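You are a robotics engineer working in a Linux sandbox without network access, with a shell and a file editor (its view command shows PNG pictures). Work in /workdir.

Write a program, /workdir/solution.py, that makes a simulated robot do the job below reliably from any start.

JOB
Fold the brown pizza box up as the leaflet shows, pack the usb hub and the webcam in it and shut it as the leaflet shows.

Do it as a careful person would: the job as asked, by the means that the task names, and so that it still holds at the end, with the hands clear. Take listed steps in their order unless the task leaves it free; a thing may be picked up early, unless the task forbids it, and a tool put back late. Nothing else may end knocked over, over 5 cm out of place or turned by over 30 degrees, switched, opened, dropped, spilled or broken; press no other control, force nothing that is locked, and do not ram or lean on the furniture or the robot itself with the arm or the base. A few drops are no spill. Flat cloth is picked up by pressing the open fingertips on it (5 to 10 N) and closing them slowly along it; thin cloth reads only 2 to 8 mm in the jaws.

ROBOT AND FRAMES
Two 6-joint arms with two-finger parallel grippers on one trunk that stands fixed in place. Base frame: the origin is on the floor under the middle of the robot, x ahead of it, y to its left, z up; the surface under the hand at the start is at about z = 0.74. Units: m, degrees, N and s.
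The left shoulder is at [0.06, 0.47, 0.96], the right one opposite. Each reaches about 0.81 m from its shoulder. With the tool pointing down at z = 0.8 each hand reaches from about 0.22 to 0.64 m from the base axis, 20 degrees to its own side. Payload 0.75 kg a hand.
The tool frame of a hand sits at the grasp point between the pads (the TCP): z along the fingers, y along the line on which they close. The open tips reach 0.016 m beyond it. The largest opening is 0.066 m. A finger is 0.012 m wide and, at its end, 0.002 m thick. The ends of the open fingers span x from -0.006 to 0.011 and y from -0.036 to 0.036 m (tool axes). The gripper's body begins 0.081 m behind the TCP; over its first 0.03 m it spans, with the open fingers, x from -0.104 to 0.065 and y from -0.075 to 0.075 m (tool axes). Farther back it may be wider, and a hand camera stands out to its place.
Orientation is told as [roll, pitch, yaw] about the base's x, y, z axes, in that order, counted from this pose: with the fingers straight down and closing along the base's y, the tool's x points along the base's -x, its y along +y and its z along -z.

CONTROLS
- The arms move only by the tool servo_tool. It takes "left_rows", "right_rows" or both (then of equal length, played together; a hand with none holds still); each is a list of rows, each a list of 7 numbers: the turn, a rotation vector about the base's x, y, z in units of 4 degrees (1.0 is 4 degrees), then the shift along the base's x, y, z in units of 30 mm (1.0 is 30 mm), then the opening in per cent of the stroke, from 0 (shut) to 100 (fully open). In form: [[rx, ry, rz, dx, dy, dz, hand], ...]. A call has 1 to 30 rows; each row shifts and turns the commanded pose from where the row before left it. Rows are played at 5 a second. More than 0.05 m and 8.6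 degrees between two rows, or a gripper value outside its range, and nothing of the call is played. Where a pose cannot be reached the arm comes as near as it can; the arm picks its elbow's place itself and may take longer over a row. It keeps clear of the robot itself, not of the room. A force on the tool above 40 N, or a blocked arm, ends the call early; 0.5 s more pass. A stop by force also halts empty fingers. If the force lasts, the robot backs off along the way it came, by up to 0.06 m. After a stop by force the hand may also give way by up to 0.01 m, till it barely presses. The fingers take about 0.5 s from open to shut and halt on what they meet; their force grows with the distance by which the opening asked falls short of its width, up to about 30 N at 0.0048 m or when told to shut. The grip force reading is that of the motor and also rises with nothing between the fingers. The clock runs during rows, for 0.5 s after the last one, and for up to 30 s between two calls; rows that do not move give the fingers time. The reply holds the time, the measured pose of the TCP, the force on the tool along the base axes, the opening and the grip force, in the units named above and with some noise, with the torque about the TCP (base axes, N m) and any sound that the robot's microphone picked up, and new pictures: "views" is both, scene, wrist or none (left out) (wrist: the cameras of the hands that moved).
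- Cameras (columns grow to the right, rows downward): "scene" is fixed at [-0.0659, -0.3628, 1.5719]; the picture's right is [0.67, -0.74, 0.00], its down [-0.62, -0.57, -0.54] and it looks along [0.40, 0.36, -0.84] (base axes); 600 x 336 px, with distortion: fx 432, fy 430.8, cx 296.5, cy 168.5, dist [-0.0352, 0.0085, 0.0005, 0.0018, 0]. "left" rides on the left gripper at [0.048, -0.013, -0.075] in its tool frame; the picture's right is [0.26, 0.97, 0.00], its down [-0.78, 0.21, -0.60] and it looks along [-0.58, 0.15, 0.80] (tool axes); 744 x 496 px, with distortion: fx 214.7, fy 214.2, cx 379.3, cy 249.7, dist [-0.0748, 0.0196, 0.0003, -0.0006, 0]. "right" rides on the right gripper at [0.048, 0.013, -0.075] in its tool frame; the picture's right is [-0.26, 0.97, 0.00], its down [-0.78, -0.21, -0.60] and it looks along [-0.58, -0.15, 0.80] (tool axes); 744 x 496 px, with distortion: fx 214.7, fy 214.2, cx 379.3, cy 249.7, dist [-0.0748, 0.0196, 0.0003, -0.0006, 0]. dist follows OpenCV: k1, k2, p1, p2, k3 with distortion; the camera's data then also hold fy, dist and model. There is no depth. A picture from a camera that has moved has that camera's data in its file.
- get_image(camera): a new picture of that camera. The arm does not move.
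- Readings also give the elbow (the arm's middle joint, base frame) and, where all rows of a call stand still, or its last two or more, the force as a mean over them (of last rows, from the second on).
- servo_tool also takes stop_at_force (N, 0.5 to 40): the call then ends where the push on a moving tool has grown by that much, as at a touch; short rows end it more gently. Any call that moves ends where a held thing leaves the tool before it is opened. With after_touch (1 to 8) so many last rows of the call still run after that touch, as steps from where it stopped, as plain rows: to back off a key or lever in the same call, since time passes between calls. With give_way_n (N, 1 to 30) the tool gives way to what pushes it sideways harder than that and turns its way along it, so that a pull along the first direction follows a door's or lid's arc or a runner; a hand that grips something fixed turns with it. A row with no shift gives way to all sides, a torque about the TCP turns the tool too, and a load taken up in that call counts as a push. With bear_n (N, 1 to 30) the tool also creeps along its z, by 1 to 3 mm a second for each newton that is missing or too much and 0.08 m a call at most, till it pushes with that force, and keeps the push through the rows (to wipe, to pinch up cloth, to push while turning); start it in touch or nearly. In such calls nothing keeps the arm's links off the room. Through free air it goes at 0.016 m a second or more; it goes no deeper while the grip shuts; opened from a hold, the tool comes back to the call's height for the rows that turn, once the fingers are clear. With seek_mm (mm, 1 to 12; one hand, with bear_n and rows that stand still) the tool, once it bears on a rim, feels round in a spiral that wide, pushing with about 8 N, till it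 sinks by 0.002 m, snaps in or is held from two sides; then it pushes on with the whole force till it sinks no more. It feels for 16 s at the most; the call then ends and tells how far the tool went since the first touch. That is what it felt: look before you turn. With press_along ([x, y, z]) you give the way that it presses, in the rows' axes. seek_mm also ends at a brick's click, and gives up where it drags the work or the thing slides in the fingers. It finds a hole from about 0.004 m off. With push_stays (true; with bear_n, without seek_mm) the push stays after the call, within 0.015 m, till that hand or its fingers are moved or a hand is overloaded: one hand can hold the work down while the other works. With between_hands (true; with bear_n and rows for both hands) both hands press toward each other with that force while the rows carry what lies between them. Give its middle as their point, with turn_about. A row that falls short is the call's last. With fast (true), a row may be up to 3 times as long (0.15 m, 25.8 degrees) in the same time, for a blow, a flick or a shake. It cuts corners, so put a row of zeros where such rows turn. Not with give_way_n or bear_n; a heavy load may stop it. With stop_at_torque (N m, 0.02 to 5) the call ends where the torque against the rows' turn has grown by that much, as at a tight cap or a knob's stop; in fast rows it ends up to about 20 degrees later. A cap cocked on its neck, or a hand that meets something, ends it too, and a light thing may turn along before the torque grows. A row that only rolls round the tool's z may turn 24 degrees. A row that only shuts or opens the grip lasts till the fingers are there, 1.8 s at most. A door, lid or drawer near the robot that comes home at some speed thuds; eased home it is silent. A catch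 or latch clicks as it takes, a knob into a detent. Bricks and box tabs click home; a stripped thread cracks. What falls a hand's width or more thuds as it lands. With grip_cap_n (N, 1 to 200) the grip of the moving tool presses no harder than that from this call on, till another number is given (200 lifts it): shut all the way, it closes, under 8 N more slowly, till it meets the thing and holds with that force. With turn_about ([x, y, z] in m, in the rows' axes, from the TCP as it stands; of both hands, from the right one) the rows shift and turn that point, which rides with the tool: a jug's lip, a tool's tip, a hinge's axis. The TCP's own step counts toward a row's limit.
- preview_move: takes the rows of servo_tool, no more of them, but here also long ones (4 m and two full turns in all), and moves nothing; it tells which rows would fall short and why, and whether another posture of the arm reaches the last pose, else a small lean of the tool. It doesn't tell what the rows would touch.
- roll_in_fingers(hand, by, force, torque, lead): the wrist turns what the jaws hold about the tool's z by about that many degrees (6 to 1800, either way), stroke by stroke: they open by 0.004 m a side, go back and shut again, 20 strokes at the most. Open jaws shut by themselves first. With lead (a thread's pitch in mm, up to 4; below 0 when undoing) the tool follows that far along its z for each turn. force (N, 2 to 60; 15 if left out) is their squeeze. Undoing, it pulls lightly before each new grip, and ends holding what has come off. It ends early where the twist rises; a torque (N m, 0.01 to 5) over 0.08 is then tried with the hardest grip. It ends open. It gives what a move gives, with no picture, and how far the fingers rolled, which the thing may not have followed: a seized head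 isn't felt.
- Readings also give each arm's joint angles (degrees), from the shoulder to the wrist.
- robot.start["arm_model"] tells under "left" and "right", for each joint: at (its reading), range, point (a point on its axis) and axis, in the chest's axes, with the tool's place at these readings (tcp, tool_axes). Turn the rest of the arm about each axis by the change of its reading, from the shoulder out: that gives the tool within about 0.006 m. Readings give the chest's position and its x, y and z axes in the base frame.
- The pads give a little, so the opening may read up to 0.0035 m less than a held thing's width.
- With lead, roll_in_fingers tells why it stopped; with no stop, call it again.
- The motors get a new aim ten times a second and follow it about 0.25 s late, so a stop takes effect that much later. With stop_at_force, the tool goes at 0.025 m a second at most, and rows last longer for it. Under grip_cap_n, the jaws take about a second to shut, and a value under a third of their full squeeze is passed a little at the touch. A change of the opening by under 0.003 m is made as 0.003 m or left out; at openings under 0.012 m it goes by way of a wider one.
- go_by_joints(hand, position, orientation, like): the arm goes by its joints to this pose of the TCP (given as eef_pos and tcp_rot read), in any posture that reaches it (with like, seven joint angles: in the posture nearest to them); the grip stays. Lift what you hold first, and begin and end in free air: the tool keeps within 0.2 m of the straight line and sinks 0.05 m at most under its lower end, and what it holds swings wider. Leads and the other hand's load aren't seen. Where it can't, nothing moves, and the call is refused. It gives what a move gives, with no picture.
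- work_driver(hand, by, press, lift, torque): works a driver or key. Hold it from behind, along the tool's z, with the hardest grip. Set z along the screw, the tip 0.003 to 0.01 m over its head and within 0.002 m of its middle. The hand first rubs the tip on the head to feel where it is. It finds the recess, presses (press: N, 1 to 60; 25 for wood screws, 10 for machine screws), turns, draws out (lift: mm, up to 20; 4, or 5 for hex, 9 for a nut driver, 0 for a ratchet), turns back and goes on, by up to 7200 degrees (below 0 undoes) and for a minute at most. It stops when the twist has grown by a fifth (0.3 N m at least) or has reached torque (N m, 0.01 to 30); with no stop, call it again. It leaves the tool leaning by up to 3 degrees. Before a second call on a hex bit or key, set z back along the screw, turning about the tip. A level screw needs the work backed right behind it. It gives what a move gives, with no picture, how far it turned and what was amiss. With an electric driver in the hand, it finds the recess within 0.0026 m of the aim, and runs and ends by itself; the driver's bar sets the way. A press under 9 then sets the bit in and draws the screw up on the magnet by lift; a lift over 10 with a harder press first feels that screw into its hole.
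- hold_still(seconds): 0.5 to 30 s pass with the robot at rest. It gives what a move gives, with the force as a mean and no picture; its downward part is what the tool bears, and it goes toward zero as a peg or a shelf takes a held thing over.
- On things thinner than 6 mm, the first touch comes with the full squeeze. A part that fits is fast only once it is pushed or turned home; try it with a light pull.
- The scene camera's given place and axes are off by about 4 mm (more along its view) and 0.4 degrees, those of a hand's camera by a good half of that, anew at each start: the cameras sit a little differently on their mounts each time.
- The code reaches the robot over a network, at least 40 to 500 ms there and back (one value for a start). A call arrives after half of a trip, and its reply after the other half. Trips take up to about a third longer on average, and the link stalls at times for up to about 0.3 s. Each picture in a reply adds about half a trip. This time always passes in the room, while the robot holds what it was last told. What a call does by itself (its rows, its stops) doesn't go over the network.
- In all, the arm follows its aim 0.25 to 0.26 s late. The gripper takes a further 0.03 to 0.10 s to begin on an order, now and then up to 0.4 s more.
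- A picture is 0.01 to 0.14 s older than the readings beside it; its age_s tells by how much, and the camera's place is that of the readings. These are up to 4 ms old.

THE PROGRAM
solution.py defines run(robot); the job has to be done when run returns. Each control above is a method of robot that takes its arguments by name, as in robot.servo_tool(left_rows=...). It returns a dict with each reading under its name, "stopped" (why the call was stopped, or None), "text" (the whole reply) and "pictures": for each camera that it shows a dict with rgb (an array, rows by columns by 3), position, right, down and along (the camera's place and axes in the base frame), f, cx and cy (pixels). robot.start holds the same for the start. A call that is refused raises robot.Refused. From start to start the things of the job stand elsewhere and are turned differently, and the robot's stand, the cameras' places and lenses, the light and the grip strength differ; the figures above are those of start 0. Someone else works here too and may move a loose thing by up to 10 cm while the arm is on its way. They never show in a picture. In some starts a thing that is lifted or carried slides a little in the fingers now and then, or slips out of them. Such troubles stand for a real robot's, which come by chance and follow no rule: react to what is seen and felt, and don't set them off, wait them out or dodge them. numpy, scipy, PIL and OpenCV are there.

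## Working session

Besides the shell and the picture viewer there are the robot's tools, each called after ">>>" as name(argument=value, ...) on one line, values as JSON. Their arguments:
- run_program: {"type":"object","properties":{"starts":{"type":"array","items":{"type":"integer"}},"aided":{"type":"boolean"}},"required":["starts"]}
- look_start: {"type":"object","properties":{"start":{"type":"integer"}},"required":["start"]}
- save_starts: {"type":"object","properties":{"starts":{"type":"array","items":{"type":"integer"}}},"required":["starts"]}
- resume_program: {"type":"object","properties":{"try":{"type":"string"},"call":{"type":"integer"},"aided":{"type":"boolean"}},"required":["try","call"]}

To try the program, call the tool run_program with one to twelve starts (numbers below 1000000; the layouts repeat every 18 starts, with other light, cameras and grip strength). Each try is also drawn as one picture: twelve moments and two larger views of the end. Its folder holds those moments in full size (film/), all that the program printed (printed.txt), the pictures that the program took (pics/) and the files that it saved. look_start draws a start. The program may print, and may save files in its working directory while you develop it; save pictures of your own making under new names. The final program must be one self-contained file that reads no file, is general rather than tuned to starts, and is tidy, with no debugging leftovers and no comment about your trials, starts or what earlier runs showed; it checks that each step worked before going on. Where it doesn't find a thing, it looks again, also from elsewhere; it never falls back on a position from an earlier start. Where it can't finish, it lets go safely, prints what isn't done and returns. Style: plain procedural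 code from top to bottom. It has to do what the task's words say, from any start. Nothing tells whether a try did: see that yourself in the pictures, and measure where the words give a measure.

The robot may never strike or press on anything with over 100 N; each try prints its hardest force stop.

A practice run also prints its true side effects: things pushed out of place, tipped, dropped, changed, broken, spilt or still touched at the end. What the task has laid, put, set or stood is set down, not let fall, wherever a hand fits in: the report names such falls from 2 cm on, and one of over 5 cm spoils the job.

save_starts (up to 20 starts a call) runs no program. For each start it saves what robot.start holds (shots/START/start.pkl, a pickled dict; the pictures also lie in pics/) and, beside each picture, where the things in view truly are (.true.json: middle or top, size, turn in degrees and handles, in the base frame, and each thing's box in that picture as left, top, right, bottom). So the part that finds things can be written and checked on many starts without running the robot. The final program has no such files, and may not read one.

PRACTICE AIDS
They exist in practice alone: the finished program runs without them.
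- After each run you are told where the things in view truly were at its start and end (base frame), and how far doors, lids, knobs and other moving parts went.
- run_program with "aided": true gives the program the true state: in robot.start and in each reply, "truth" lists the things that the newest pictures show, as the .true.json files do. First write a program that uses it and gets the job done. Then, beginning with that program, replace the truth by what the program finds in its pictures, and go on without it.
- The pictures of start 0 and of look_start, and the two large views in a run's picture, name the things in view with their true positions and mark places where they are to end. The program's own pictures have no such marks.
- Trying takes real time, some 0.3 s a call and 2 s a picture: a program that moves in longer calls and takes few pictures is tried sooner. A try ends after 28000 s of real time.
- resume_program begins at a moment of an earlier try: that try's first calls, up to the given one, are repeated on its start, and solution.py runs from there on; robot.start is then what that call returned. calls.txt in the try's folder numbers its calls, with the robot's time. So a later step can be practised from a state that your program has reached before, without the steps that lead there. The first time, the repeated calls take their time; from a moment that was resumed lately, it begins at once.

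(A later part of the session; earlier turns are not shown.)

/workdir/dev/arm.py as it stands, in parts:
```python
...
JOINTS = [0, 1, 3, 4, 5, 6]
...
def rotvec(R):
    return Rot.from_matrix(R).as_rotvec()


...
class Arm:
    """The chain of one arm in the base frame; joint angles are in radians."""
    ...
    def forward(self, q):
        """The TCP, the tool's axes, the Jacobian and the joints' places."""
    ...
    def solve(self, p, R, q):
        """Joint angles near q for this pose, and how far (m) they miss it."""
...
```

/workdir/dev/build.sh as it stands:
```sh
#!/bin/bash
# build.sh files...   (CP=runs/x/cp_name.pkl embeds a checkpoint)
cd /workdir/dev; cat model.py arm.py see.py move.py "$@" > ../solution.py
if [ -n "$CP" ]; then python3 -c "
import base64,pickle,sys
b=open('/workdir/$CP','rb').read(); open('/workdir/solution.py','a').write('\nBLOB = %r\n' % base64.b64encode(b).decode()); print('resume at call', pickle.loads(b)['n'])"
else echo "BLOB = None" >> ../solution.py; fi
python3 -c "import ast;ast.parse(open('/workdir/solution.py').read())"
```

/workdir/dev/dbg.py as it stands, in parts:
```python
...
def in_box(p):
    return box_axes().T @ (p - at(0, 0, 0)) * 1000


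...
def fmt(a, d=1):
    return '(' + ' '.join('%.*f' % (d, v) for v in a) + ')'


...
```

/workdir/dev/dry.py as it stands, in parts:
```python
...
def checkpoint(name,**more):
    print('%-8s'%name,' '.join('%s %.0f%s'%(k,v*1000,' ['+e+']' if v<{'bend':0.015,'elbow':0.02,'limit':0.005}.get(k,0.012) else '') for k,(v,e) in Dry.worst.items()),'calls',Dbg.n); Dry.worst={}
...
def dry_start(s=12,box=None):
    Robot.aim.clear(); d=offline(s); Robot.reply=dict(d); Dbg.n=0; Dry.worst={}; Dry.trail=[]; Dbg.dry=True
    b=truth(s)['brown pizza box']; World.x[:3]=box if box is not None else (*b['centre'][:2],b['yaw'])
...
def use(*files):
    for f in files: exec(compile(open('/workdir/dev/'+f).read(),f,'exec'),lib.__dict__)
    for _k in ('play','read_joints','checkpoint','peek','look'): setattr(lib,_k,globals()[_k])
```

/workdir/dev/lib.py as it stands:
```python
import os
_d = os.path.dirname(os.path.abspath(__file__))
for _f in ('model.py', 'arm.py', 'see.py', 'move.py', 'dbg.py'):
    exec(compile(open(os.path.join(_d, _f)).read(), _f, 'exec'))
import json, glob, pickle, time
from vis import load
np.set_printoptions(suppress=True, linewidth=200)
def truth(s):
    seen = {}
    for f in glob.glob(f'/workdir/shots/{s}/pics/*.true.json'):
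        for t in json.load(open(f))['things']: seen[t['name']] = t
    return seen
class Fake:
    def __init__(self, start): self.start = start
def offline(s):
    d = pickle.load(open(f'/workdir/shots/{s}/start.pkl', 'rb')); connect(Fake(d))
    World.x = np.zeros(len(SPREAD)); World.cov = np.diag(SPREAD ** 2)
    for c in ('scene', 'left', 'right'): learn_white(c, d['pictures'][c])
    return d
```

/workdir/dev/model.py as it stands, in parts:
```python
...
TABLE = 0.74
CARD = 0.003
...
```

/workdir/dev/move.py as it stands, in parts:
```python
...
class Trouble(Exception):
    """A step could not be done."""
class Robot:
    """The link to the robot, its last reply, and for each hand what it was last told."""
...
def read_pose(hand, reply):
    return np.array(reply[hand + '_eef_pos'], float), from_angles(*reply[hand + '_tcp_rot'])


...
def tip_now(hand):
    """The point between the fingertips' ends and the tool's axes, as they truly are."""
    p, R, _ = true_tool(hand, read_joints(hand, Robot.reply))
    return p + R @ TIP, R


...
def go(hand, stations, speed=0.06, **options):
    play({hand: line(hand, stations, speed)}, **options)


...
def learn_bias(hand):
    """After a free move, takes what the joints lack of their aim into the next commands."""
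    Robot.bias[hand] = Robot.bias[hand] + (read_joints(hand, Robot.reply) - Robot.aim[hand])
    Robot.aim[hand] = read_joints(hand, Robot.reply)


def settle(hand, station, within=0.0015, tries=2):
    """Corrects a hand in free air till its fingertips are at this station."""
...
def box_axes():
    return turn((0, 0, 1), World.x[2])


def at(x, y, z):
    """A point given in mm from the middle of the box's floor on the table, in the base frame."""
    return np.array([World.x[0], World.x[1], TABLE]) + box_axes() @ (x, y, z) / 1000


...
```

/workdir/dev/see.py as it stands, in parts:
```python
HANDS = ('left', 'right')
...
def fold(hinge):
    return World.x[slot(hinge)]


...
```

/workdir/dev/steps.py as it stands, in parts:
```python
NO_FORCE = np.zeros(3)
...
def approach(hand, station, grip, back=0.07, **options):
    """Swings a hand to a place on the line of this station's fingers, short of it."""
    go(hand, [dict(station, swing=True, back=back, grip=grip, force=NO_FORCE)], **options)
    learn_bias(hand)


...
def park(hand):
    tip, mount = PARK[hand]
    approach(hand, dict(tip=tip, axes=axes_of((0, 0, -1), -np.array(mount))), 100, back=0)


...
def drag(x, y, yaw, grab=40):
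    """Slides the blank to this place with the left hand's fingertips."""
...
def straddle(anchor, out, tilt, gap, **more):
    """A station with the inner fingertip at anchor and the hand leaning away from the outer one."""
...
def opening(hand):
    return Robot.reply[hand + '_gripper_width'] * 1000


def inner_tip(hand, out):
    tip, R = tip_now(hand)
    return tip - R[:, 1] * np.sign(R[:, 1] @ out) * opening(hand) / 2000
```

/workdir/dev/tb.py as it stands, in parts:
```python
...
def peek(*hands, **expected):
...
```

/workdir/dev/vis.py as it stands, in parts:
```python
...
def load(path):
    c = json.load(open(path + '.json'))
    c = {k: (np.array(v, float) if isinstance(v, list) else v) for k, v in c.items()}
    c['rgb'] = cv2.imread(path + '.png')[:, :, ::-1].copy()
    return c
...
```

```bash
cd /workdir/dev; cat > stiff.py <<'E'
from lib import *
import sys
for run in sys.argv[1:]:
    D=glob.glob(f'/workdir/runs/{run}_*')[0]; d=pickle.load(open(D+'/log.pkl','rb')); st=pickle.load(open('/workdir/shots/%s/start.pkl'%D.split('start')[1],'rb'))
    arms={h:Arm(st,h) for h in HANDS}; print(run,st['left_tcp_rot'],st['right_tcp_rot'],st['left_eef_pos'],st['left_joint angles'])
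    for e in d['log']:
        if e['kind']!='move' or e['reply']['stopped']: continue
        for h,v in e['hands'].items():
            if np.any(v['force']): continue
            r=e['reply']; p,R=read_pose(h,r); qc,_=arms[h].solve(*v['command'],v['aim']); J=arms[h].forward(v['q'])[2]; tau=J.T@np.r_[r[h+'_contact_force'],r[h+'_moment']]
            qr=np.radians(r[h+'_joint angles'])[JOINTS]
            print(h[0],'q',fmt(np.degrees(v['q']),0),'dp',fmt((v['command'][0]-p)*1000),'dR',fmt(np.degrees(rotvec(v['command'][1]@R.T))),'lag',fmt(np.degrees(qc-v['q'])),'way',fmt(v['way'],0),'tau',fmt(tau,2))
E
python3 stiff.py 014 013 | cut -c1-200 | head -48
```

```text
014 [0.7, 0.7, -0.2] [-0.6, 0.6, 0.1] [0.347, 0.0559, 0.972] [55.2, 31.5, 0.0, 60.9, 0.2, 88.6, 54.9]
l q (43 21 98 12 56 -59) dp (1.8 -1.1 3.1) dR (-0.6 -2.3 0.1) lag (0.5 -1.1 1.1 -1.2 -2.3 0.8) way (-1 -1 1 1 -1 -1) tau (-0.39 0.52 -2.64 0.00 -1.86 -0.02)
r q (49 23 100 23 40 -54) dp (0.2 1.3 -3.4) dR (-0.3 -0.7 -0.2) lag (0.4 0.4 0.1 -0.9 -1.0 0.9) way (1 1 1 1 -1 -1) tau (-0.11 -1.51 -1.36 0.05 -0.29 -0.06)
r q (41 -0 108 -2 72 -29) dp (-1.3 -0.7 3.3) dR (-0.5 -1.2 -0.2) lag (0.7 -0.8 0.4 -1.2 -0.1 1.3) way (-1 -1 1 -1 1 1) tau (-0.33 -0.17 -2.70 -0.15 -1.90 0.02)
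l q (44 26 100 11 49 -59) dp (0.2 -1.3 -9.5) dR (0.4 -1.6 0.1) lag (0.8 0.7 0.9 -1.6 -2.7 1.5) way (1 1 1 -1 -1 1) tau (-0.24 -1.36 -1.40 0.11 -0.32 0.03)
l q (43 20 108 11 46 -59) dp (6.4 -4.0 7.3) dR (-0.9 -3.0 0.5) lag (0.5 -1.1 0.3 -1.7 -2.3 1.8) way (-1 -1 -1 -1 1 1) tau (0.12 2.34 1.61 -0.04 0.06 0.01)
l q (31 48 64 17 77 -68) dp (2.4 -2.7 -2.4) dR (-0.3 -1.9 -0.2) lag (0.4 -0.4 1.0 -0.5 -2.4 -0.3) way (-1 1 -1 1 1 -1) tau (0.78 1.44 3.67 -0.32 2.43 -0.01)
r q (60 37 89 21 33 -43) dp (1.4 6.5 3.8) dR (0.6 -1.3 -0.2) lag (0.6 0.1 -0.8 -1.6 -0.8 1.7) way (1 1 -1 1 -1 -1) tau (0.41 0.68 2.76 -0.14 1.68 0.00)
l q (32 51 66 18 72 -71) dp (-1.6 -2.2 -7.1) dR (0.0 -1.6 -0.2) lag (0.6 -0.2 1.7 -0.5 -2.9 -0.2) way (1 1 1 1 -1 -1) tau (0.04 -1.45 -1.16 0.17 -0.17 -0.00)
l q (32 51 66 18 71 -71) dp (-0.7 -1.5 -6.5) dR (0.2 -1.3 0.2) lag (0.5 -0.1 1.3 -0.6 -2.4 0.3) way (1 1 1 1 -1 -0) tau (-0.19 -1.68 -1.67 0.12 -0.50 -0.05)
l q (32 52 66 18 72 -70) dp (5.0 -0.4 -2.6) dR (-0.0 -1.9 0.1) lag (0.1 -0.1 0.4 -0.8 -2.0 0.0) way (-1 1 -1 -1 1 -1) tau (0.79 0.83 3.21 -0.09 2.27 0.02)
013 [0.7, 0.7, -0.2] [-0.6, 0.6, 0.1] [0.347, 0.0559, 0.972] [55.2, 31.5, 0.0, 60.9, 0.2, 88.6, 54.9]
l q (28 11 101 52 57 -89) dp (-0.2 1.6 2.7) dR (-0.6 -2.2 1.1) lag (0.2 -1.6 2.0 0.8 -2.7 -1.5) way (-1 -1 1 1 -1 -1) tau (-1.37 0.97 -2.02 0.23 -1.65 -0.05)
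r q (50 41 74 15 51 40) dp (4.0 7.4 4.5) dR (0.7 -0.4 0.2) lag (0.1 0.8 -2.2 0.1 0.7 0.0) way (1 1 -1 1 -1 1) tau (0.38 0.76 3.09 -0.25 2.16 -0.05)
l q (28 11 102 52 54 -90) dp (-1.9 -0.3 2.6) dR (-0.5 -2.2 1.0) lag (0.6 -1.6 2.1 0.8 -2.9 -1.3) way (1 -1 1 1 -1 -1) tau (-1.32 0.57 -2.14 0.28 -1.52 -0.04)
r q (50 46 72 18 48 -54) dp (3.6 4.2 3.7) dR (0.5 -1.4 -0.2) lag (0.3 -0.1 -0.5 -0.9 -0.9 0.8) way (1 1 -1 1 -1 -1) tau (0.07 0.11 1.52 -0.04 1.19 0.06)
r q (50 45 74 16 46 -8) dp (2.3 5.9 16.2) dR (0.9 -1.4 -0.3) lag (0.5 -1.4 -0.5 -1.1 0.1 1.3) way (1 -1 1 -1 -1 1) tau (-0.39 -0.14 -3.20 0.19 -2.14 -0.00)
r q (51 45 75 16 46 38) dp (5.3 8.8 20.4) dR (1.6 -0.9 -0.1) lag (0.1 -1.1 -1.9 -0.0 1.1 0.5) way (1 -1 -1 1 1 1) tau (0.29 2.71 1.90 -0.26 0.41 -0.08)
r q (50 45 74 16 47 83) dp (5.4 6.0 15.8) dR (1.9 -0.7 0.1) lag (-0.3 -1.0 -1.0 0.9 0.3 -0.8) way (-1 -1 -1 1 1 1) tau (-0.18 0.83 -0.35 0.06 -0.42 0.03)
r q (50 45 74 16 47 127) dp (2.6 5.0 13.0) dR (2.1 -0.5 -0.2) lag (-0.2 -1.3 0.2 1.5 -0.7 -0.9) way (-1 -1 1 1 -1 1) tau (-0.08 -0.62 -3.02 0.10 -1.85 -0.10)
l q (34 24 104 64 42 -104) dp (-0.5 0.5 -8.8) dR (0.4 -0.8 1.0) lag (0.4 0.4 1.3 1.8 -2.3 -1.9) way (1 1 1 1 -1 -1) tau (-0.39 -1.22 -1.14 0.19 -0.07 -0.07)
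r q (50 45 75 16 46 127) dp (1.1 5.8 12.8) dR (2.3 -0.4 -0.0) lag (-0.1 -1.3 0.4 1.9 -0.9 -1.3) way (-0 -1 1 1 -1 0) tau (-0.49 -0.59 -3.06 0.02 -1.89 -0.10)
r q (50 45 75 17 46 82) dp (3.6 3.3 7.0) dR (1.3 -0.0 0.6) lag (-0.4 -0.2 -0.8 1.4 0.4 -1.8) way (-1 0 -1 1 0 -1) tau (-0.23 -0.18 -0.42 0.00 -0.18 0.03)
r q (50 45 75 18 46 36) dp (3.7 3.3 4.1) dR (0.3 -0.1 0.4) lag (-0.2 0.4 -1.6 0.0 1.0 -0.3) way (-1 1 -1 -1 1 -1) tau (0.31 -0.89 0.35 -0.02 0.66 -0.07)
r q (51 45 74 15 47 128) dp (4.9 7.5 18.1) dR (2.6 -1.0 0.1) lag (-0.2 -1.5 -0.4 1.5 -0.5 -1.3) way (1 -1 1 -1 -0 1) tau (0.25 1.71 0.95 0.00 0.06 0.01)
r q (51 45 74 15 47 129) dp (5.1 7.1 17.5) dR (2.6 -1.0 0.1) lag (-0.3 -1.4 -0.3 1.5 -0.6 -1.4) way (1 -1 1 -1 -0 1) tau (-0.51 1.82 0.33 -0.14 -0.36 0.03)
```

```bash
cd /workdir/dev; sed -i 's/^STIFFNESS = .*/STIFFNESS = np.array([50.0, 230.0, 200.0, 40.0, 150.0, 30.0])/' move.py
cat >> steps.py <<'E'


def pry(crease, out, rest, tilt, least):
    """One stroke: the inner fingertip pins the card by a crease, the outer one nips the panel beyond, and the hand rolls."""
    anchor = crease - (0.013 if rest < 40 else 0.008) * out
    start = straddle(anchor, out, -2, 66)
    if rest < 3:
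        go('left', [dict(start, back=0.012)], 0.1)
        settle('left', dict(start, back=0.012))
    gap = max(least, 12 + 52 * math.cos(math.radians(rest)) if rest < 40 else 8)
    go('left', [dict(start, back=0.012, speed=0.1), start, dict(force=(0, 0, -16), rows=3),
                dict(straddle(anchor, out, -2, min(gap, 62)), grip=least / 0.66, rows=3 if rest < 40 else 6), dict(rows=4)], 0.04, grip_cap_n=10)
    anchor, gap = inner_tip('left', out), opening('left')
    anchor[2] = TABLE + CARD
    told(out)
    go('left', [straddle(anchor, out, t, gap) for t in np.linspace(2, tilt, 7)], 0.14)
    told(out)
    anchor, gap = inner_tip('left', out), opening('left')
    anchor[2] = TABLE + CARD
    go('left', [straddle(anchor, out, t, gap) for t in np.linspace(tilt, 2, 5)[1:]]
       + [dict(force=NO_FORCE, shift=(0, 0, 0.004), rows=2), dict(grip=100), dict(straddle(anchor - 0.003 * out, out, -2, 60), back=0.05 + 0.02 * (rest > 15), speed=0.1)],
       0.18, views='wrist')
    learn_bias('left')


def raise_side(s):
    hinge, tilt = 'side' + '+-'[s < 0], 28
    approach('left', straddle(at(s * 69, 25, 3), box_axes() @ (s, 0, 0), -2, 66), 100, views='wrist')
    peek('left')
    for _ in range(8):
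        rest = fold(hinge)
        if rest > 78:
            return
        stroke = (42, 46) if rest < 3 else (46, 34) if rest < 40 else (tilt, 1)
        tilt += 4 * (rest >= 40)
        pry(at(s * 81.5, 25, 3), box_axes() @ (s, 0, 0), rest, *stroke)
        peek('left', **{hinge: min(rest + 28, 84)})
    raise Trouble('a side does not stay up')


def lift_inner_wall():
    out = box_axes() @ (0, -1, 0)
    approach('left', straddle(at(-10, -124, 3), out, -2, 66), 100, views='wrist')
    peek('left')
    for _ in range(4):
        rest = fold('top') + fold('inner')
        if rest > 15:
            return
        pry(at(-10, -137.5, 3), box_axes() @ (0, -1, 0), rest, 42, 42)
        peek('left', top=rest / 2 + 6, inner=rest / 2 + 6)
    raise Trouble('the inner wall does not lift')
E
cat >> tb.py <<'E'

def told(out):
    tip, R = tip_now('left'); o = R[:, 1] * np.sign(R[:, 1] @ out)
    print('     inner', fmt(in_box(inner_tip('left', out))), 'tilt %.1f' % math.degrees(math.asin(o[2])), 'gf', Robot.reply['left_gripper_force'])
E
cat > t9.py <<'E'

def rest(robot):
    raise_side(1)
    checkpoint('b')
    drag(0.365, 0.125, -3)
    raise_side(-1)
    checkpoint('c')
    lift_inner_wall()
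    checkpoint('d')
E
cat >> dry.py <<'E'
lib.tip_now=lib.aimed_tip; lib.told=lambda *a:None; lib.begin=lambda r:None
E
cat > tmp.py <<'E'
from dry import *
use('steps.py','t9.py')
dry_start(12,(0.343,0.118,-6)); lib.park('right')
lib.rest(None)
E
python3 tmp.py; cd ..; CP=runs/014_start12/cp_a.pkl dev/build.sh dbg.py tb.py steps.py t9.py
```

```text
b        hands 111 table 28 platform 70 leaflet 16 body-box 27 bend 27 elbow 61 limit 20 calls 12
c        hands 185 table 28 platform 6 [l(-107 25 2)] leaflet 70 body-box 27 bend 35 elbow 76 limit 20 calls 27
d        hands 62 table 38 platform 33 leaflet 75 body-box 20 bend 29 elbow 35 limit 5 calls 35
resume at call 7
```

>>> resume_program(try="014_start12", call=7, aided=true)

```text
start 12: the program ran to its end; ended at 88 s after 23 calls; force stops 0; side effects: kit is still touched; kit right side is still touched; picture: runs/017_start12/film.png
truly, at the start (base frame, m): brown pizza box middle [0.358, 0.087, 0.741], turned -5.0 degrees; usb hub middle [0.35, -0.286, 0.748], turned -26.0 degrees; brown pizza box inside top [0.358, 0.088, 0.743], turned -5.0 degrees; webcam middle [0.286, -0.18, 0.749], turned -42.0 degrees; brown pizza box front wall middle [0.349, -0.02, 0.741], turned to -0.0 degrees (shut 90.0, open 0.0); brown pizza box left side middle [0.251, 0.096, 0.741], turned to -0.0 degrees (shut 90.0, open 0.0); brown pizza box wall top middle [0.346, -0.049, 0.741], turned to -0.0 degrees (shut 90.0, open 0.0); brown pizza box right side middle [0.465, 0.077, 0.741], turned to -0.0 degrees (shut 90.0, open 0.0); brown pizza box left front ear middle [0.242, -0.011, 0.741], turned to -0.0 degrees (shut 90.0, open 0.0); brown pizza box inner wall middle [0.344, -0.077, 0.741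], turned to -0.0 degrees (shut 90.0, open 0.0); brown pizza box back wall middle [0.368, 0.194, 0.741], turned to -0.0 degrees (shut 90.0, open 0.0); brown pizza box right front ear middle [0.455, -0.03, 0.741], turned to -0.0 degrees (shut 90.0, open 0.0); brown pizza box left back ear middle [0.261, 0.202, 0.741], turned to 0.0 degrees (shut 90.0, open 0.0); brown pizza box right back ear middle [0.474, 0.184, 0.741], turned to 0.0 degrees (shut 90.0, open 0.0); hard disk middle [0.405, -0.398, 0.789], turned -90.0 degrees; leaflet middle [0.625, 0.015, 0.873], turned -89.0 degrees
truly, at the end (base frame, m): brown pizza box middle [0.213, 0.181, 0.741], turned -7.0 degrees; usb hub middle [0.35, -0.286, 0.748], turned -26.0 degrees; brown pizza box inside top [0.213, 0.183, 0.743], turned -7.0 degrees; webcam middle [0.286, -0.18, 0.749], turned -42.0 degrees; brown pizza box right side middle [0.285, 0.172, 0.765], turned to 111.2 degrees (shut 90.0, open 0.0); brown pizza box right back ear middle [0.299, 0.278, 0.765], turned to 0.3 degrees (shut 90.0, open 0.0); brown pizza box back wall middle [0.227, 0.288, 0.741], turned to 0.0 degrees (shut 90.0, open 0.0); brown pizza box right front ear middle [0.271, 0.065, 0.765], turned to 0.3 degrees (shut 90.0, open 0.0); brown pizza box front wall middle [0.199, 0.075, 0.742], turned to 0.1 degrees (shut 90.0, open 0.0); brown pizza box wall top middle [0.196, 0.046, 0.742], turned to -0.0 degrees (shut 90.0, open 0.0); brown pizza box left side middle [0.107, 0.195, 0.742], turned to 0.4 degrees (shut 90.0, open 0.0); brown pizza box right lid wing middle [0.337, 0.38, 0.742], turned to 0.2 degrees (shut 90.0, open 0.0); brown pizza box lid middle [0.24, 0.389, 0.741], turned to -0.0 degrees (shut 90.0, open 0.0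); brown pizza box inner wall middle [0.192, 0.018, 0.742], turned to -0.0 degrees (shut 90.0, open 0.0); hard disk middle [0.405, -0.398, 0.789], turned -90.0 degrees; memory module middle [0.288, -0.398, 0.769], turned -90.0 degrees
truly, parts that move: brown pizza box front wall turns from 90 (shut) to 0 (open) degrees: -0 at the start, -0 to 0.3 on the way, 0.1 at the end; brown pizza box left side turns from 90 (shut) to 0 (open) degrees: -0 at the start, -0 to 0.4 on the way, 0.4 at the end; brown pizza box wall top turns from 90 (shut) to 0 (open) degrees: -0 at the start, -0.1 to -0 on the way, -0 at the end; brown pizza box right side turns from 90 (shut) to 0 (open) degrees: -0 at the start, -0 to 111.4 on the way, 111.2 at the end; brown pizza box left front ear turns from 90 (shut) to 0 (open) degrees: -0 at the start, -0 to 0.3 on the way, 0.2 at the end; brown pizza box inner wall turns from 90 (shut) to 0 (open) degrees: -0 at the start, -0 to -0 on the way, -0 at the end; brown pizza box back wall turns from 90 (shut) to 0 (open) degrees: -0 at the start, -0 to 0.1 on the way, 0 at the end; brown pizza box right front ear turns from 90 (shut) to 0 (open) degrees: -0 at the start, -0 to 0.3 on the way, 0.3 at the end
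5 0.3) F (-0 -0 -5) w 66.1 q (41 42 75 2 65 -56) 
  look 9 ['left'] agree 94/392 box (319.3 132.2 -6.8) {'side+': 14} TRUE {'box': (0.319, 0.132, 0.742, -7.0, 0), 'side+': 14.4}
#17  45.5s l tip (97.0 24.9 1.9) miss (-2.5 -0.1 -0.1) F (2 -2 10) w 61.2 q (42 44 81 2 56 -58) 
     inner (66.5 25.2 3.1) tilt -2.3 gf 7.9
#18  47.8s l tip (80.4 28.1 20.5) miss (-7.3 2.9 -4.5) F (7 -3 14) w 46.1 q (57 33 117 -93 30 45) 
     inner (63.4 27.9 5.0) tilt 42.5 gf 8.3
#19  51.4s l tip (92.6 27.6 55.1) miss (0.5 -0.2 3.2) F (0 0 -5) w 65.8 q (42 37 83 2 61 -57) 
  look 10 ['left'] agree 105/394 box (295.9 143.6 -8.3) {'side+': 20} TRUE {'box': (0.296, 0.144, 0.741, -8.0, 0), 'side+': 20.4}
#20  55.1s l tip (97.8 24.3 2.0) miss (-1.0 -0.7 0.1) F (8 -7 11) w 53.4 q (43 41 89 2 52 -58) 
     inner (71.1 24.5 2.9) tilt -1.9 gf 5.6
#21  57.2s l tip (82.4 26.5 19.1) miss (-7.3 2.0 -3.1) F (5 -3 18) w 42.6 q (59 31 121 -98 31 50) 
     inner (66.6 26.3 4.7) tilt 42.4 gf 9.4
#22  61.0s l tip (96.8 26.5 70.2) miss (0.8 0.2 -1.7) F (-0 -0 -6) w 66.1 q (43 33 87 2 61 -57) 
  look 11 ['left'] agree 110/413 box (278.0 152.0 -9.1) {'side+': 29} TRUE {'box': (0.278, 0.152, 0.742, -9.0, 0), 'side+': 28.4}
#23  65.1s l tip (91.3 24.8 2.2) miss (-6.0 -0.2 0.2) F (5 -5 10) w 46.1 q (44 38 95 2 49 -57) 
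     inner (68.3 24.8 3.1) tilt -2.2 gf 4.4
#24  67.2s l tip (73.0 25.6 15.9) miss (-11.3 0.8 -3.7) F (5 -4 14) w 34.2 q (61 30 126 -102 31 56) 
     inner (60.3 25.6 4.5) tilt 41.9 gf 0.0
#25  71.1s l tip (89.2 24.6 73.3) miss (-0.5 -1.0 1.4) F (-1 -0 -5) w 66.1 q (45 29 94 2 58 -56) 
  look 12 ['left'] agree 103/416 box (257.8 158.8 -8.3) {'side+': 47} TRUE {'box': (0.258, 0.159, 0.741, -8.0, 0), 'side+': 46.7}
#26  75.8s l tip (72.2 30.5 2.5) miss (-5.3 5.4 -0.3) F (5 -4 9) w 28.7 q (47 33 105 3 45 -54) 
     inner (57.8 30.4 3.2) tilt -2.7 gf 2.2
#27  77.8s l tip (56.9 34.0 5.3) miss (-13.6 3.6 -4.4) F (4 -4 0) w 2.6 q (58 25 126 -59 21 14) 
     inner (55.7 34.0 4.8) tilt 24.4 gf 14.6
#28  81.0s l tip (84.9 33.8 73.0) miss (-0.2 -0.1 1.0) F (-1 0 -5) w 65.5 q (45 24 102 2 54 -55) 
  look 13 ['left'] agree 97/417 box (232.1 172.8 -8.4) {'side+': 57} TRUE {'box': (0.232, 0.173, 0.741, -8.0, 0), 'side+': 56.7}
#29  85.8s l tip (71.5 29.2 2.3) miss (-6.0 4.2 -0.5) F (4 -2 10) w 27.0 q (48 30 111 3 41 -53) 
     inner (58.0 29.2 3.0) tilt -2.8 gf 2.6
#30  87.8s l tip (57.9 32.0 4.7) miss (-11.6 2.7 -5.4) F (2 -4 4) w 2.3 q (61 23 130 -60 21 18) 
TROUBLE a move was cut short: out of reach
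```

```bash
cd /workdir; cat > dev/brief.sh <<'E'
#!/bin/bash
# brief.sh run [grep-v pattern]
sed -E "s/ F \([^)]*\)//; s/ q \([^)]*\)//; s/agree //; s/'//g; s/box \([^)]*\) \{[^}]*\} TRUE//" /workdir/runs/$1_*/printed.txt | cut -c1-${2:-170}
E
chmod +x dev/brief.sh; dev/brief.sh 017 | head -75
```

```text
#8  21.4s l tip (106.4 22.8 69.7) miss (1.9 -2.2 -2.1) w 66.1 
  look 7 [left] 124/417  {box: (0.343, 0.118, 0.741, -6.0, 0)}
#9  23.0s l tip (102.7 24.4 16.3) miss (0.8 -0.6 2.4) w 66.1 
#10  23.7s l tip (102.3 25.3 13.7) miss (0.4 0.3 -0.1) w 66.1 
#11  27.0s l tip (98.5 26.2 1.6) miss (-0.9 1.2 -0.3) w 61.5 
     inner (67.8 25.9 2.8) tilt -2.3 gf 9.4
#12  28.9s l tip (81.2 26.5 18.2) miss (-9.5 0.5 -5.4) w 44.4 
     inner (63.9 26.5 4.3) tilt 38.7 gf 0.1
#13  32.4s l tip (90.3 27.3 46.3) miss (-2.3 0.8 -5.6) w 66.1 
  look 8 [left] 123/418  {box: (0.342, 0.121, 0.741, -5.0, 0), side+: 9.0}
#14  36.0s l tip (98.4 26.7 1.8) miss (-1.0 1.7 -0.1) w 58.0 
     inner (69.5 26.7 2.7) tilt -1.9 gf 8.1
#15  38.0s l tip (82.2 30.2 21.2) miss (-7.4 3.5 -2.6) w 47.0 
     inner (64.8 29.6 5.4) tilt 42.4 gf 9.7
#16  41.6s l tip (93.9 30.1 52.2) miss (0.4 0.5 0.3) w 66.1 
  look 9 [left] 94/392  {box: (0.319, 0.132, 0.742, -7.0, 0), side+: 14.4}
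#17  45.5s l tip (97.0 24.9 1.9) miss (-2.5 -0.1 -0.1) w 61.2 
     inner (66.5 25.2 3.1) tilt -2.3 gf 7.9
#18  47.8s l tip (80.4 28.1 20.5) miss (-7.3 2.9 -4.5) w 46.1 
     inner (63.4 27.9 5.0) tilt 42.5 gf 8.3
#19  51.4s l tip (92.6 27.6 55.1) miss (0.5 -0.2 3.2) w 65.8 
  look 10 [left] 105/394  {box: (0.296, 0.144, 0.741, -8.0, 0), side+: 20.4}
#20  55.1s l tip (97.8 24.3 2.0) miss (-1.0 -0.7 0.1) w 53.4 
     inner (71.1 24.5 2.9) tilt -1.9 gf 5.6
#21  57.2s l tip (82.4 26.5 19.1) miss (-7.3 2.0 -3.1) w 42.6 
     inner (66.6 26.3 4.7) tilt 42.4 gf 9.4
#22  61.0s l tip (96.8 26.5 70.2) miss (0.8 0.2 -1.7) w 66.1 
  look 11 [left] 110/413  {box: (0.278, 0.152, 0.742, -9.0, 0), side+: 28.4}
#23  65.1s l tip (91.3 24.8 2.2) miss (-6.0 -0.2 0.2) w 46.1 
     inner (68.3 24.8 3.1) tilt -2.2 gf 4.4
#24  67.2s l tip (73.0 25.6 15.9) miss (-11.3 0.8 -3.7) w 34.2 
     inner (60.3 25.6 4.5) tilt 41.9 gf 0.0
#25  71.1s l tip (89.2 24.6 73.3) miss (-0.5 -1.0 1.4) w 66.1 
  look 12 [left] 103/416  {box: (0.258, 0.159, 0.741, -8.0, 0), side+: 46.7}
#26  75.8s l tip (72.2 30.5 2.5) miss (-5.3 5.4 -0.3) w 28.7 
     inner (57.8 30.4 3.2) tilt -2.7 gf 2.2
#27  77.8s l tip (56.9 34.0 5.3) miss (-13.6 3.6 -4.4) w 2.6 
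     inner (55.7 34.0 4.8) tilt 24.4 gf 14.6
#28  81.0s l tip (84.9 33.8 73.0) miss (-0.2 -0.1 1.0) w 65.5 
  look 13 [left] 97/417  {box: (0.232, 0.173, 0.741, -8.0, 0), side+: 56.7}
#29  85.8s l tip (71.5 29.2 2.3) miss (-6.0 4.2 -0.5) w 27.0 
     inner (58.0 29.2 3.0) tilt -2.8 gf 2.6
#30  87.8s l tip (57.9 32.0 4.7) miss (-11.6 2.7 -5.4) w 2.3 
TROUBLE a move was cut short: out of reach
```

```bash
cd /workdir/dev; python3 - <<'E'
s=open('steps.py').read()
a=s.index("def pry("); b=s.index("def raise_side")
s=s[:a]+'''def pry(crease, out, rest, tilt, least):
    """One stroke: the inner fingertip pins the card by a crease, the outer one nips the panel beyond, and the hand rolls."""
    anchor = crease - (0.013 if least > 10 else 0.007) * out

    def jaws(tilt, gaps):
        return [straddle(anchor, out, tilt, gap, grip=gap / 0.66) for gap in gaps]
    start = straddle(anchor, out, -2, 66)
    if rest < 3:
        go('left', [dict(start, back=0.012)], 0.1)
        settle('left', dict(start, back=0.012))
    meet = 12 + 52 * math.cos(math.radians(rest)) if least > 10 else 8
    go('left', [dict(start, back=0.012, speed=0.1), start, dict(force=(0, 0, -16), rows=3)] + jaws(-2, np.arange(meet, 62, 6)[::-1])
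       + [dict(grip=least / 0.66), dict(rows=2)], 0.04, grip_cap_n=10 if least > 10 else 15)
    told(out)
    gap = opening('left')
    go('left', [straddle(anchor, out, t, gap - 6 * t / tilt * (gap > 20)) for t in np.linspace(2, tilt, 7)] + [dict(rows=2)], 0.14, views='wrist')
    peek('left'); told(out)
    go('left', jaws(tilt, np.linspace(opening('left'), 60, 1 + int((68 - opening('left')) / 7))[1:])
       + [straddle(anchor, out, t, 60) for t in np.linspace(tilt, -2, 5)[1:]]
       + [dict(force=NO_FORCE, rows=2), dict(back=0.012), dict(start, back=0.05 + 0.02 * (rest > 15), grip=100, speed=0.1)], 0.16, views='wrist')
    learn_bias('left')


'''+s[b:]
open('steps.py','w').write(s)
E
python3 tmp.py; cd ..; CP=runs/014_start12/cp_a.pkl dev/build.sh dbg.py tb.py steps.py t9.py
```

```text
b        hands 111 table 26 platform 62 leaflet 15 body-box 24 bend 27 elbow 61 limit 20 calls 12
c        hands 186 table 26 platform 5 [l(-108 25 2)] leaflet 68 body-box 24 bend 35 elbow 75 limit 18 calls 27
d        hands 62 table 36 platform 31 leaflet 74 body-box 19 bend 30 elbow 36 limit 5 calls 35
resume at call 7
```

>>> resume_program(try="014_start12", call=7, aided=true)

```text
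start 12: the program ran to its end; ended at 140 s after 31 calls; force stops 0; side effects: none; picture: runs/018_start12/film.png
truly, at the start (base frame, m): brown pizza box middle [0.358, 0.087, 0.741], turned -5.0 degrees; usb hub middle [0.35, -0.286, 0.748], turned -26.0 degrees; brown pizza box inside top [0.358, 0.088, 0.743], turned -5.0 degrees; webcam middle [0.286, -0.18, 0.749], turned -42.0 degrees; brown pizza box front wall middle [0.349, -0.02, 0.741], turned to -0.0 degrees (shut 90.0, open 0.0); brown pizza box left side middle [0.251, 0.096, 0.741], turned to -0.0 degrees (shut 90.0, open 0.0); brown pizza box wall top middle [0.346, -0.049, 0.741], turned to -0.0 degrees (shut 90.0, open 0.0); brown pizza box right side middle [0.465, 0.077, 0.741], turned to -0.0 degrees (shut 90.0, open 0.0); brown pizza box left front ear middle [0.242, -0.011, 0.741], turned to -0.0 degrees (shut 90.0, open 0.0); brown pizza box inner wall middle [0.344, -0.077, 0.741], turned to -0.0 degrees (shut 90.0, open 0.0); brown pizza box back wall middle [0.368, 0.194, 0.741], turned to -0.0 degrees (shut 90.0, open 0.0); brown pizza box right front ear middle [0.455, -0.03, 0.741], turned to -0.0 degrees (shut 90.0, open 0.0); brown pizza box left back ear middle [0.261, 0.202, 0.741], turned to 0.0 degrees (shut 90.0, open 0.0); brown pizza box right back ear middle [0.474, 0.184, 0.741], turned to 0.0 degrees (shut 90.0, open 0.0); hard disk middle [0.405, -0.398, 0.789], turned -90.0 degrees; leaflet middle [0.625, 0.015, 0.873], turned -89.0 degrees
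truly, at the end (base frame, m): brown pizza box middle [0.27, 0.132, 0.742], turned 0.0 degrees; usb hub middle [0.35, -0.286, 0.748], turned -26.0 degrees; brown pizza box inside top [0.27, 0.134, 0.743], turned 0.0 degrees; webcam middle [0.286, -0.18, 0.749], turned -42.0 degrees; brown pizza box right side middle [0.362, 0.133, 0.765], turned to 66.6 degrees (shut 90.0, open 0.0); brown pizza box right back ear middle [0.361, 0.239, 0.765], turned to 0.8 degrees (shut 90.0, open 0.0); brown pizza box right front ear middle [0.363, 0.025, 0.765], turned to 0.4 degrees (shut 90.0, open 0.0); brown pizza box back wall middle [0.27, 0.239, 0.742], turned to -0.0 degrees (shut 90.0, open 0.0); brown pizza box front wall middle [0.271, 0.025, 0.742], turned to 0.6 degrees (shut 90.0, open 0.0); brown pizza box right lid wing middle [0.365, 0.345, 0.742], turned to 0.1 degrees (shut 90.0, open 0.0); brown pizza box wall top middle [0.272, -0.004, 0.742], turned to -0.2 degrees (shut 90.0, open 0.0); brown pizza box inner wall middle [0.272, -0.033, 0.742], turned to -0.1 degrees (shut 90.0, open 0.0); brown pizza box lid middle [0.269, 0.341, 0.741], turned to 0.0 degrees (shut 90.0, open 0.0); brown pizza box left side middle [0.163, 0.131, 0.742], turned to 0.4 degrees (shut 90.0, open 0.0); hard disk middle [0.405, -0.398, 0.789], turned -90.0 degrees; memory module middle [0.288, -0.398, 0.769], turned -90.0 degrees
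truly, parts that move: brown pizza box front wall turns from 90 (shut) to 0 (open) degrees: -0 at the start, -0 to 0.6 on the way, 0.6 at the end; brown pizza box left side turns from 90 (shut) to 0 (open) degrees: -0 at the start, -0 to 0.5 on the way, 0.4 at the end; brown pizza box wall top turns from 90 (shut) to 0 (open) degrees: -0 at the start, -0.2 to -0 on the way, -0.2 at the end; brown pizza box right side turns from 90 (shut) to 0 (open) degrees: -0 at the start, -0 to 121.1 on the way, 66.6 at the end; brown pizza box left front ear turns from 90 (shut) to 0 (open) degrees: -0 at the start, -0 to 0.4 on the way, 0.3 at the end; brown pizza box inner wall turns from 90 (shut) to 0 (open) degrees: -0 at the start, -0.1 to -0 on the way, -0.1 at the end; brown pizza box back wall turns from 90 (shut) to 0 (open) degrees: -0 at the start, -0 to 0.1 on the way, -0 at the end; brown pizza box right front ear turns from 90 (shut) to 0 (open) degrees: -0 at the start, -0 to 0.5 on the way, 0.4 at the end
301, 0.128, 0.741, 0.0, 0), 'side+': 109.9, 'bear+': 0.9}
     inner (78.3 27.8 3.0) tilt 26.2 gf 16.3
#29  96.8s l tip (118.3 21.5 72.5) miss (0.1 -0.5 0.7) F (-0 0 -6) w 66.1 q (42 37 80 2 65 -51) 
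  look 17 ['left'] agree 103/411 box (300.5 127.0 -0.4) {'side+': 57, 'bear+': 1} TRUE {'box': (0.3, 0.126, 0.741, 0.0, 0), 'side+': 56.6, 'bear+': 0.9}
#30 103.5s l tip (74.9 31.1 3.0) miss (-3.6 6.0 0.2) F (3 -2 10) w 2.0 q (44 38 93 3 50 -49) 
     inner (73.9 31.1 3.1) tilt -2.3 gf 16.9
#31 105.9s l tip (70.8 31.3 4.2) miss (-4.5 6.3 0.7) F (5 -1 16) w 2.3 q (57 32 114 -59 28 18) 
  look 18 ['left'] agree 21/318 box (292.6 129.1 0.2) {'side+': 113, 'bear+': 1} TRUE {'box': (0.293, 0.13, 0.741, 0.0, 0), 'side+': 113.4, 'bear+': 0.9}
     inner (78.1 29.1 3.3) tilt 29.7 gf 16.9
#32 110.8s l tip (118.7 23.6 73.1) miss (0.7 1.7 1.2) F (-1 0 -4) w 65.8 q (42 35 83 2 63 -51) 
  look 19 ['left'] agree 94/414 box (289.6 129.7 -0.4) {'front': 1, 'side+': 61, 'bear+': 1} TRUE {'box': (0.289, 0.13, 0.742, 0.0, 0), 'side+': 60.5, 'bear+': 0.9, 'front': 0.6}
#33 117.4s l tip (75.5 29.6 2.8) miss (-3.0 4.6 -0.1) F (4 -2 7) w 2.0 q (45 37 96 3 48 -48) 
     inner (74.5 29.6 2.8) tilt -2.0 gf 16.9
#34 119.9s l tip (71.1 29.7 4.1) miss (-4.2 4.7 0.5) F (5 -2 19) w 2.3 q (60 32 117 -70 30 31) 
  look 20 ['left'] agree 10/304 box (282.0 131.3 0.7) {'side+': 117, 'bear+': 1} TRUE {'box': (0.282, 0.132, 0.741, 1.0, 0), 'side+': 117.1, 'bear+': 0.9}
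     inner (78.1 27.1 3.2) tilt 33.5 gf 17.0
#35 125.4s l tip (117.3 22.0 72.2) miss (-0.6 0.9 0.3) F (-0 0 -5) w 66.1 q (43 33 87 2 61 -50) 
  look 21 ['left'] agree 89/415 box (280.6 131.7 0.1) {'front': 1, 'side+': 64, 'bear+': 1} TRUE {'box': (0.28, 0.131, 0.742, 0.0, 0), 'side+': 63.7, 'bear+': 0.9}
#36 131.9s l tip (75.4 29.4 2.9) miss (-3.1 4.4 0.0) F (2 -2 10) w 2.0 q (46 36 98 3 48 -46) 
     inner (74.4 29.4 2.9) tilt -2.2 gf 17.3
#37 134.3s l tip (72.4 28.6 4.0) miss (-2.8 3.6 0.3) F (6 -5 18) w 2.3 q (63 33 119 -78 33 42) 
  look 22 ['left'] agree 9/290 box (274.0 132.4 0.8) {'side+': 121, 'bear+': 1} TRUE {'box': (0.274, 0.133, 0.741, 1.0, 0), 'side+': 121.1, 'bear+': 0.9}
     inner (78.4 27.3 3.0) tilt 37.8 gf 16.9
#38 139.8s l tip (115.5 23.9 72.6) miss (-1.3 1.1 0.8) F (-1 -0 -6) w 65.8 q (43 32 89 2 60 -49) 
  look 23 ['left'] agree 85/418 box (271.3 132.7 0.6) {'front': 1, 'side+': 67, 'bear+': 1} TRUE {'box': (0.27, 0.132, 0.742, 0.0, 0), 'side+': 66.6, 'bear+': 0.8, 'front': 0.6}
TROUBLE a side does not stay up
```

```bash
cd /workdir; dev/brief.sh 018 150 | head -60
```

```text
#8  21.4s l tip (106.4 22.8 69.7) miss (1.9 -2.2 -2.1) w 66.1 
  look 7 [left] 124/417  {box: (0.343, 0.118, 0.741, -6.0, 0)}
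#9  22.9s l tip (102.1 24.9 16.4) miss (0.2 -0.1 2.5) w 66.1 
#10  23.7s l tip (101.7 25.8 12.0) miss (-0.2 0.8 -1.9) w 66.1 
#11  24.5s l tip (102.4 25.3 10.8) miss (0.5 0.3 -3.0) w 66.1 
#12  31.7s l tip (98.3 25.0 1.8) miss (-3.1 0.0 -0.1) w 62.1 
     inner (67.3 25.4 2.9) tilt -2.0 gf 9.1
#13  34.6s l tip (79.1 25.9 18.0) miss (-10.3 0.9 -3.7) w 43.8 
  look 8 [left] 97/299  {box: (0.339, 0.12, 0.741, -5.0, 0), side+: 1.4}
     inner (66.6 27.0 4.5) tilt 39.5 gf 0.1
#14  38.7s l tip (102.7 21.6 52.1) miss (-2.1 -2.3 0.3) w 65.8 
  look 9 [left] 112/406  {box: (0.338, 0.117, 0.742, -4.0, 0), side+: 1.3, bear+: 0.9, front: 0.6}
#15  39.9s l tip (103.6 25.3 17.8) miss (1.7 0.3 4.0) w 65.8 
#16  40.8s l tip (101.1 27.1 12.9) miss (-0.8 2.1 -1.0) w 65.8 
#17  41.6s l tip (100.7 25.1 13.1) miss (-1.2 0.1 -0.8) w 65.8 
#18  48.7s l tip (100.0 23.1 1.6) miss (-1.5 -1.9 -0.3) w 59.2 
     inner (70.4 23.1 2.6) tilt -2.1 gf 9.0
#19  51.2s l tip (84.5 26.1 18.9) miss (-3.8 1.1 -1.9) w 44.7 
  look 10 [left] 88/280  {box: (0.327, 0.12, 0.741, -3.0, 0), side+: 17.2, bear+: 0.9}
     inner (77.3 25.0 4.4) tilt 39.2 gf 0.1
#20  55.3s l tip (113.7 21.1 48.3) miss (-1.3 -1.5 -3.5) w 66.1 
  look 11 [left] 99/395  {box: (0.327, 0.119, 0.741, -3.0, 0), side+: 17.2, bear+: 0.9}
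#21  63.2s l tip (98.0 26.4 1.9) miss (-1.3 1.4 -0.0) w 56.5 
     inner (69.8 26.2 2.8) tilt -1.9 gf 8.9
#22  65.6s l tip (83.9 30.0 20.3) miss (-2.2 5.0 -0.8) w 44.4 
  look 12 [left] 84/269  {box: (0.316, 0.122, 0.741, -1.0, 0), side+: 63.6, bear+: 0.9}
     inner (78.7 26.8 4.4) tilt 43.4 gf 10.1
#23  69.8s l tip (115.5 20.9 72.1) miss (0.2 0.3 0.3) w 66.1 
  look 13 [left] 119/409  {box: (0.313, 0.123, 0.741, -2.0, 0), side+: 29.3, bear+: 0.9, front: 0.6}
#24  76.4s l tip (90.1 26.1 2.4) miss (-7.0 1.1 0.4) w 36.0 
     inner (72.1 26.1 3.2) tilt -2.5 gf 5.0
#25  78.8s l tip (78.2 27.5 15.7) miss (-0.8 2.5 2.0) w 33.1 
  look 14 [left] 37/283  {box: (0.31, 0.125, 0.741, 0.0, 0), side+: 97.2, bear+: 0.9}
     inner (66.9 27.3 4.2) tilt 43.7 gf 0.1
#26  83.2s l tip (105.8 23.0 73.3) miss (1.0 -1.7 1.5) w 65.5 
  look 15 [left] 121/418  {box: (0.309, 0.124, 0.741, 0.0, 0), side+: 48.3, bear+: 0.9}
#27  89.8s l tip (75.1 29.8 3.3) miss (-3.4 4.8 0.4) w 2.3 
     inner (74.0 29.8 3.3) tilt -2.1 gf 16.9
#28  92.2s l tip (71.4 29.9 4.0) miss (-4.1 4.9 0.5) w 2.6 
  look 16 [left] 21/329  {box: (0.301, 0.128, 0.741, 0.0, 0), side+: 109.9, bear+: 0.9}
     inner (78.3 27.8 3.0) tilt 26.2 gf 16.3
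#29  96.8s l tip (118.3 21.5 72.5) miss (0.1 -0.5 0.7) w 66.1 
  look 17 [left] 103/411  {box: (0.3, 0.126, 0.741, 0.0, 0), side+: 56.6, bear+: 0.9}
#30 103.5s l tip (74.9 31.1 3.0) miss (-3.6 6.0 0.2) w 2.0 
     inner (73.9 31.1 3.1) tilt -2.3 gf 16.9
#31 105.9s l tip (70.8 31.3 4.2) miss (-4.5 6.3 0.7) w 2.3 
  look 18 [left] 21/318  {box: (0.293, 0.13, 0.741, 0.0, 0), side+: 113.4, bear+: 0.9}
     inner (78.1 29.1 3.3) tilt 29.7 gf 16.9
#32 110.8s l tip (118.7 23.6 73.1) miss (0.7 1.7 1.2) w 65.8 
  look 19 [left] 94/414  {box: (0.289, 0.13, 0.742, 0.0, 0), side+: 60.5, bear+: 0.9, front: 0.6}
#33 117.4s l tip (75.5 29.6 2.8) miss (-3.0 4.6 -0.1) w 2.0 
     inner (74.5 29.6 2.8) tilt -2.0 gf 16.9
#34 119.9s l tip (71.1 29.7 4.1) miss (-4.2 4.7 0.5) w 2.3 
  look 20 [left] 10/304  {box: (0.282, 0.132, 0.741, 1.0, 0), side+: 117.1, bear+: 0.9}
     inner (78.1 27.1 3.2) tilt 33.5 gf 17.0
#35 125.4s l tip (117.3 22.0 72.2) miss (-0.6 0.9 0.3) w 66.1 
  look 21 [left] 89/415  {box: (0.28, 0.131, 0.742, 0.0, 0), side+: 63.7, bear+: 0.9}
#36 131.9s l tip (75.4 29.4 2.9) miss (-3.1 4.4 0.0) w 2.0 
     inner (74.4 29.4 2.9) tilt -2.2 gf 17.3
#37 134.3s l tip (72.4 28.6 4.0) miss (-2.8 3.6 0.3) w 2.3 
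```

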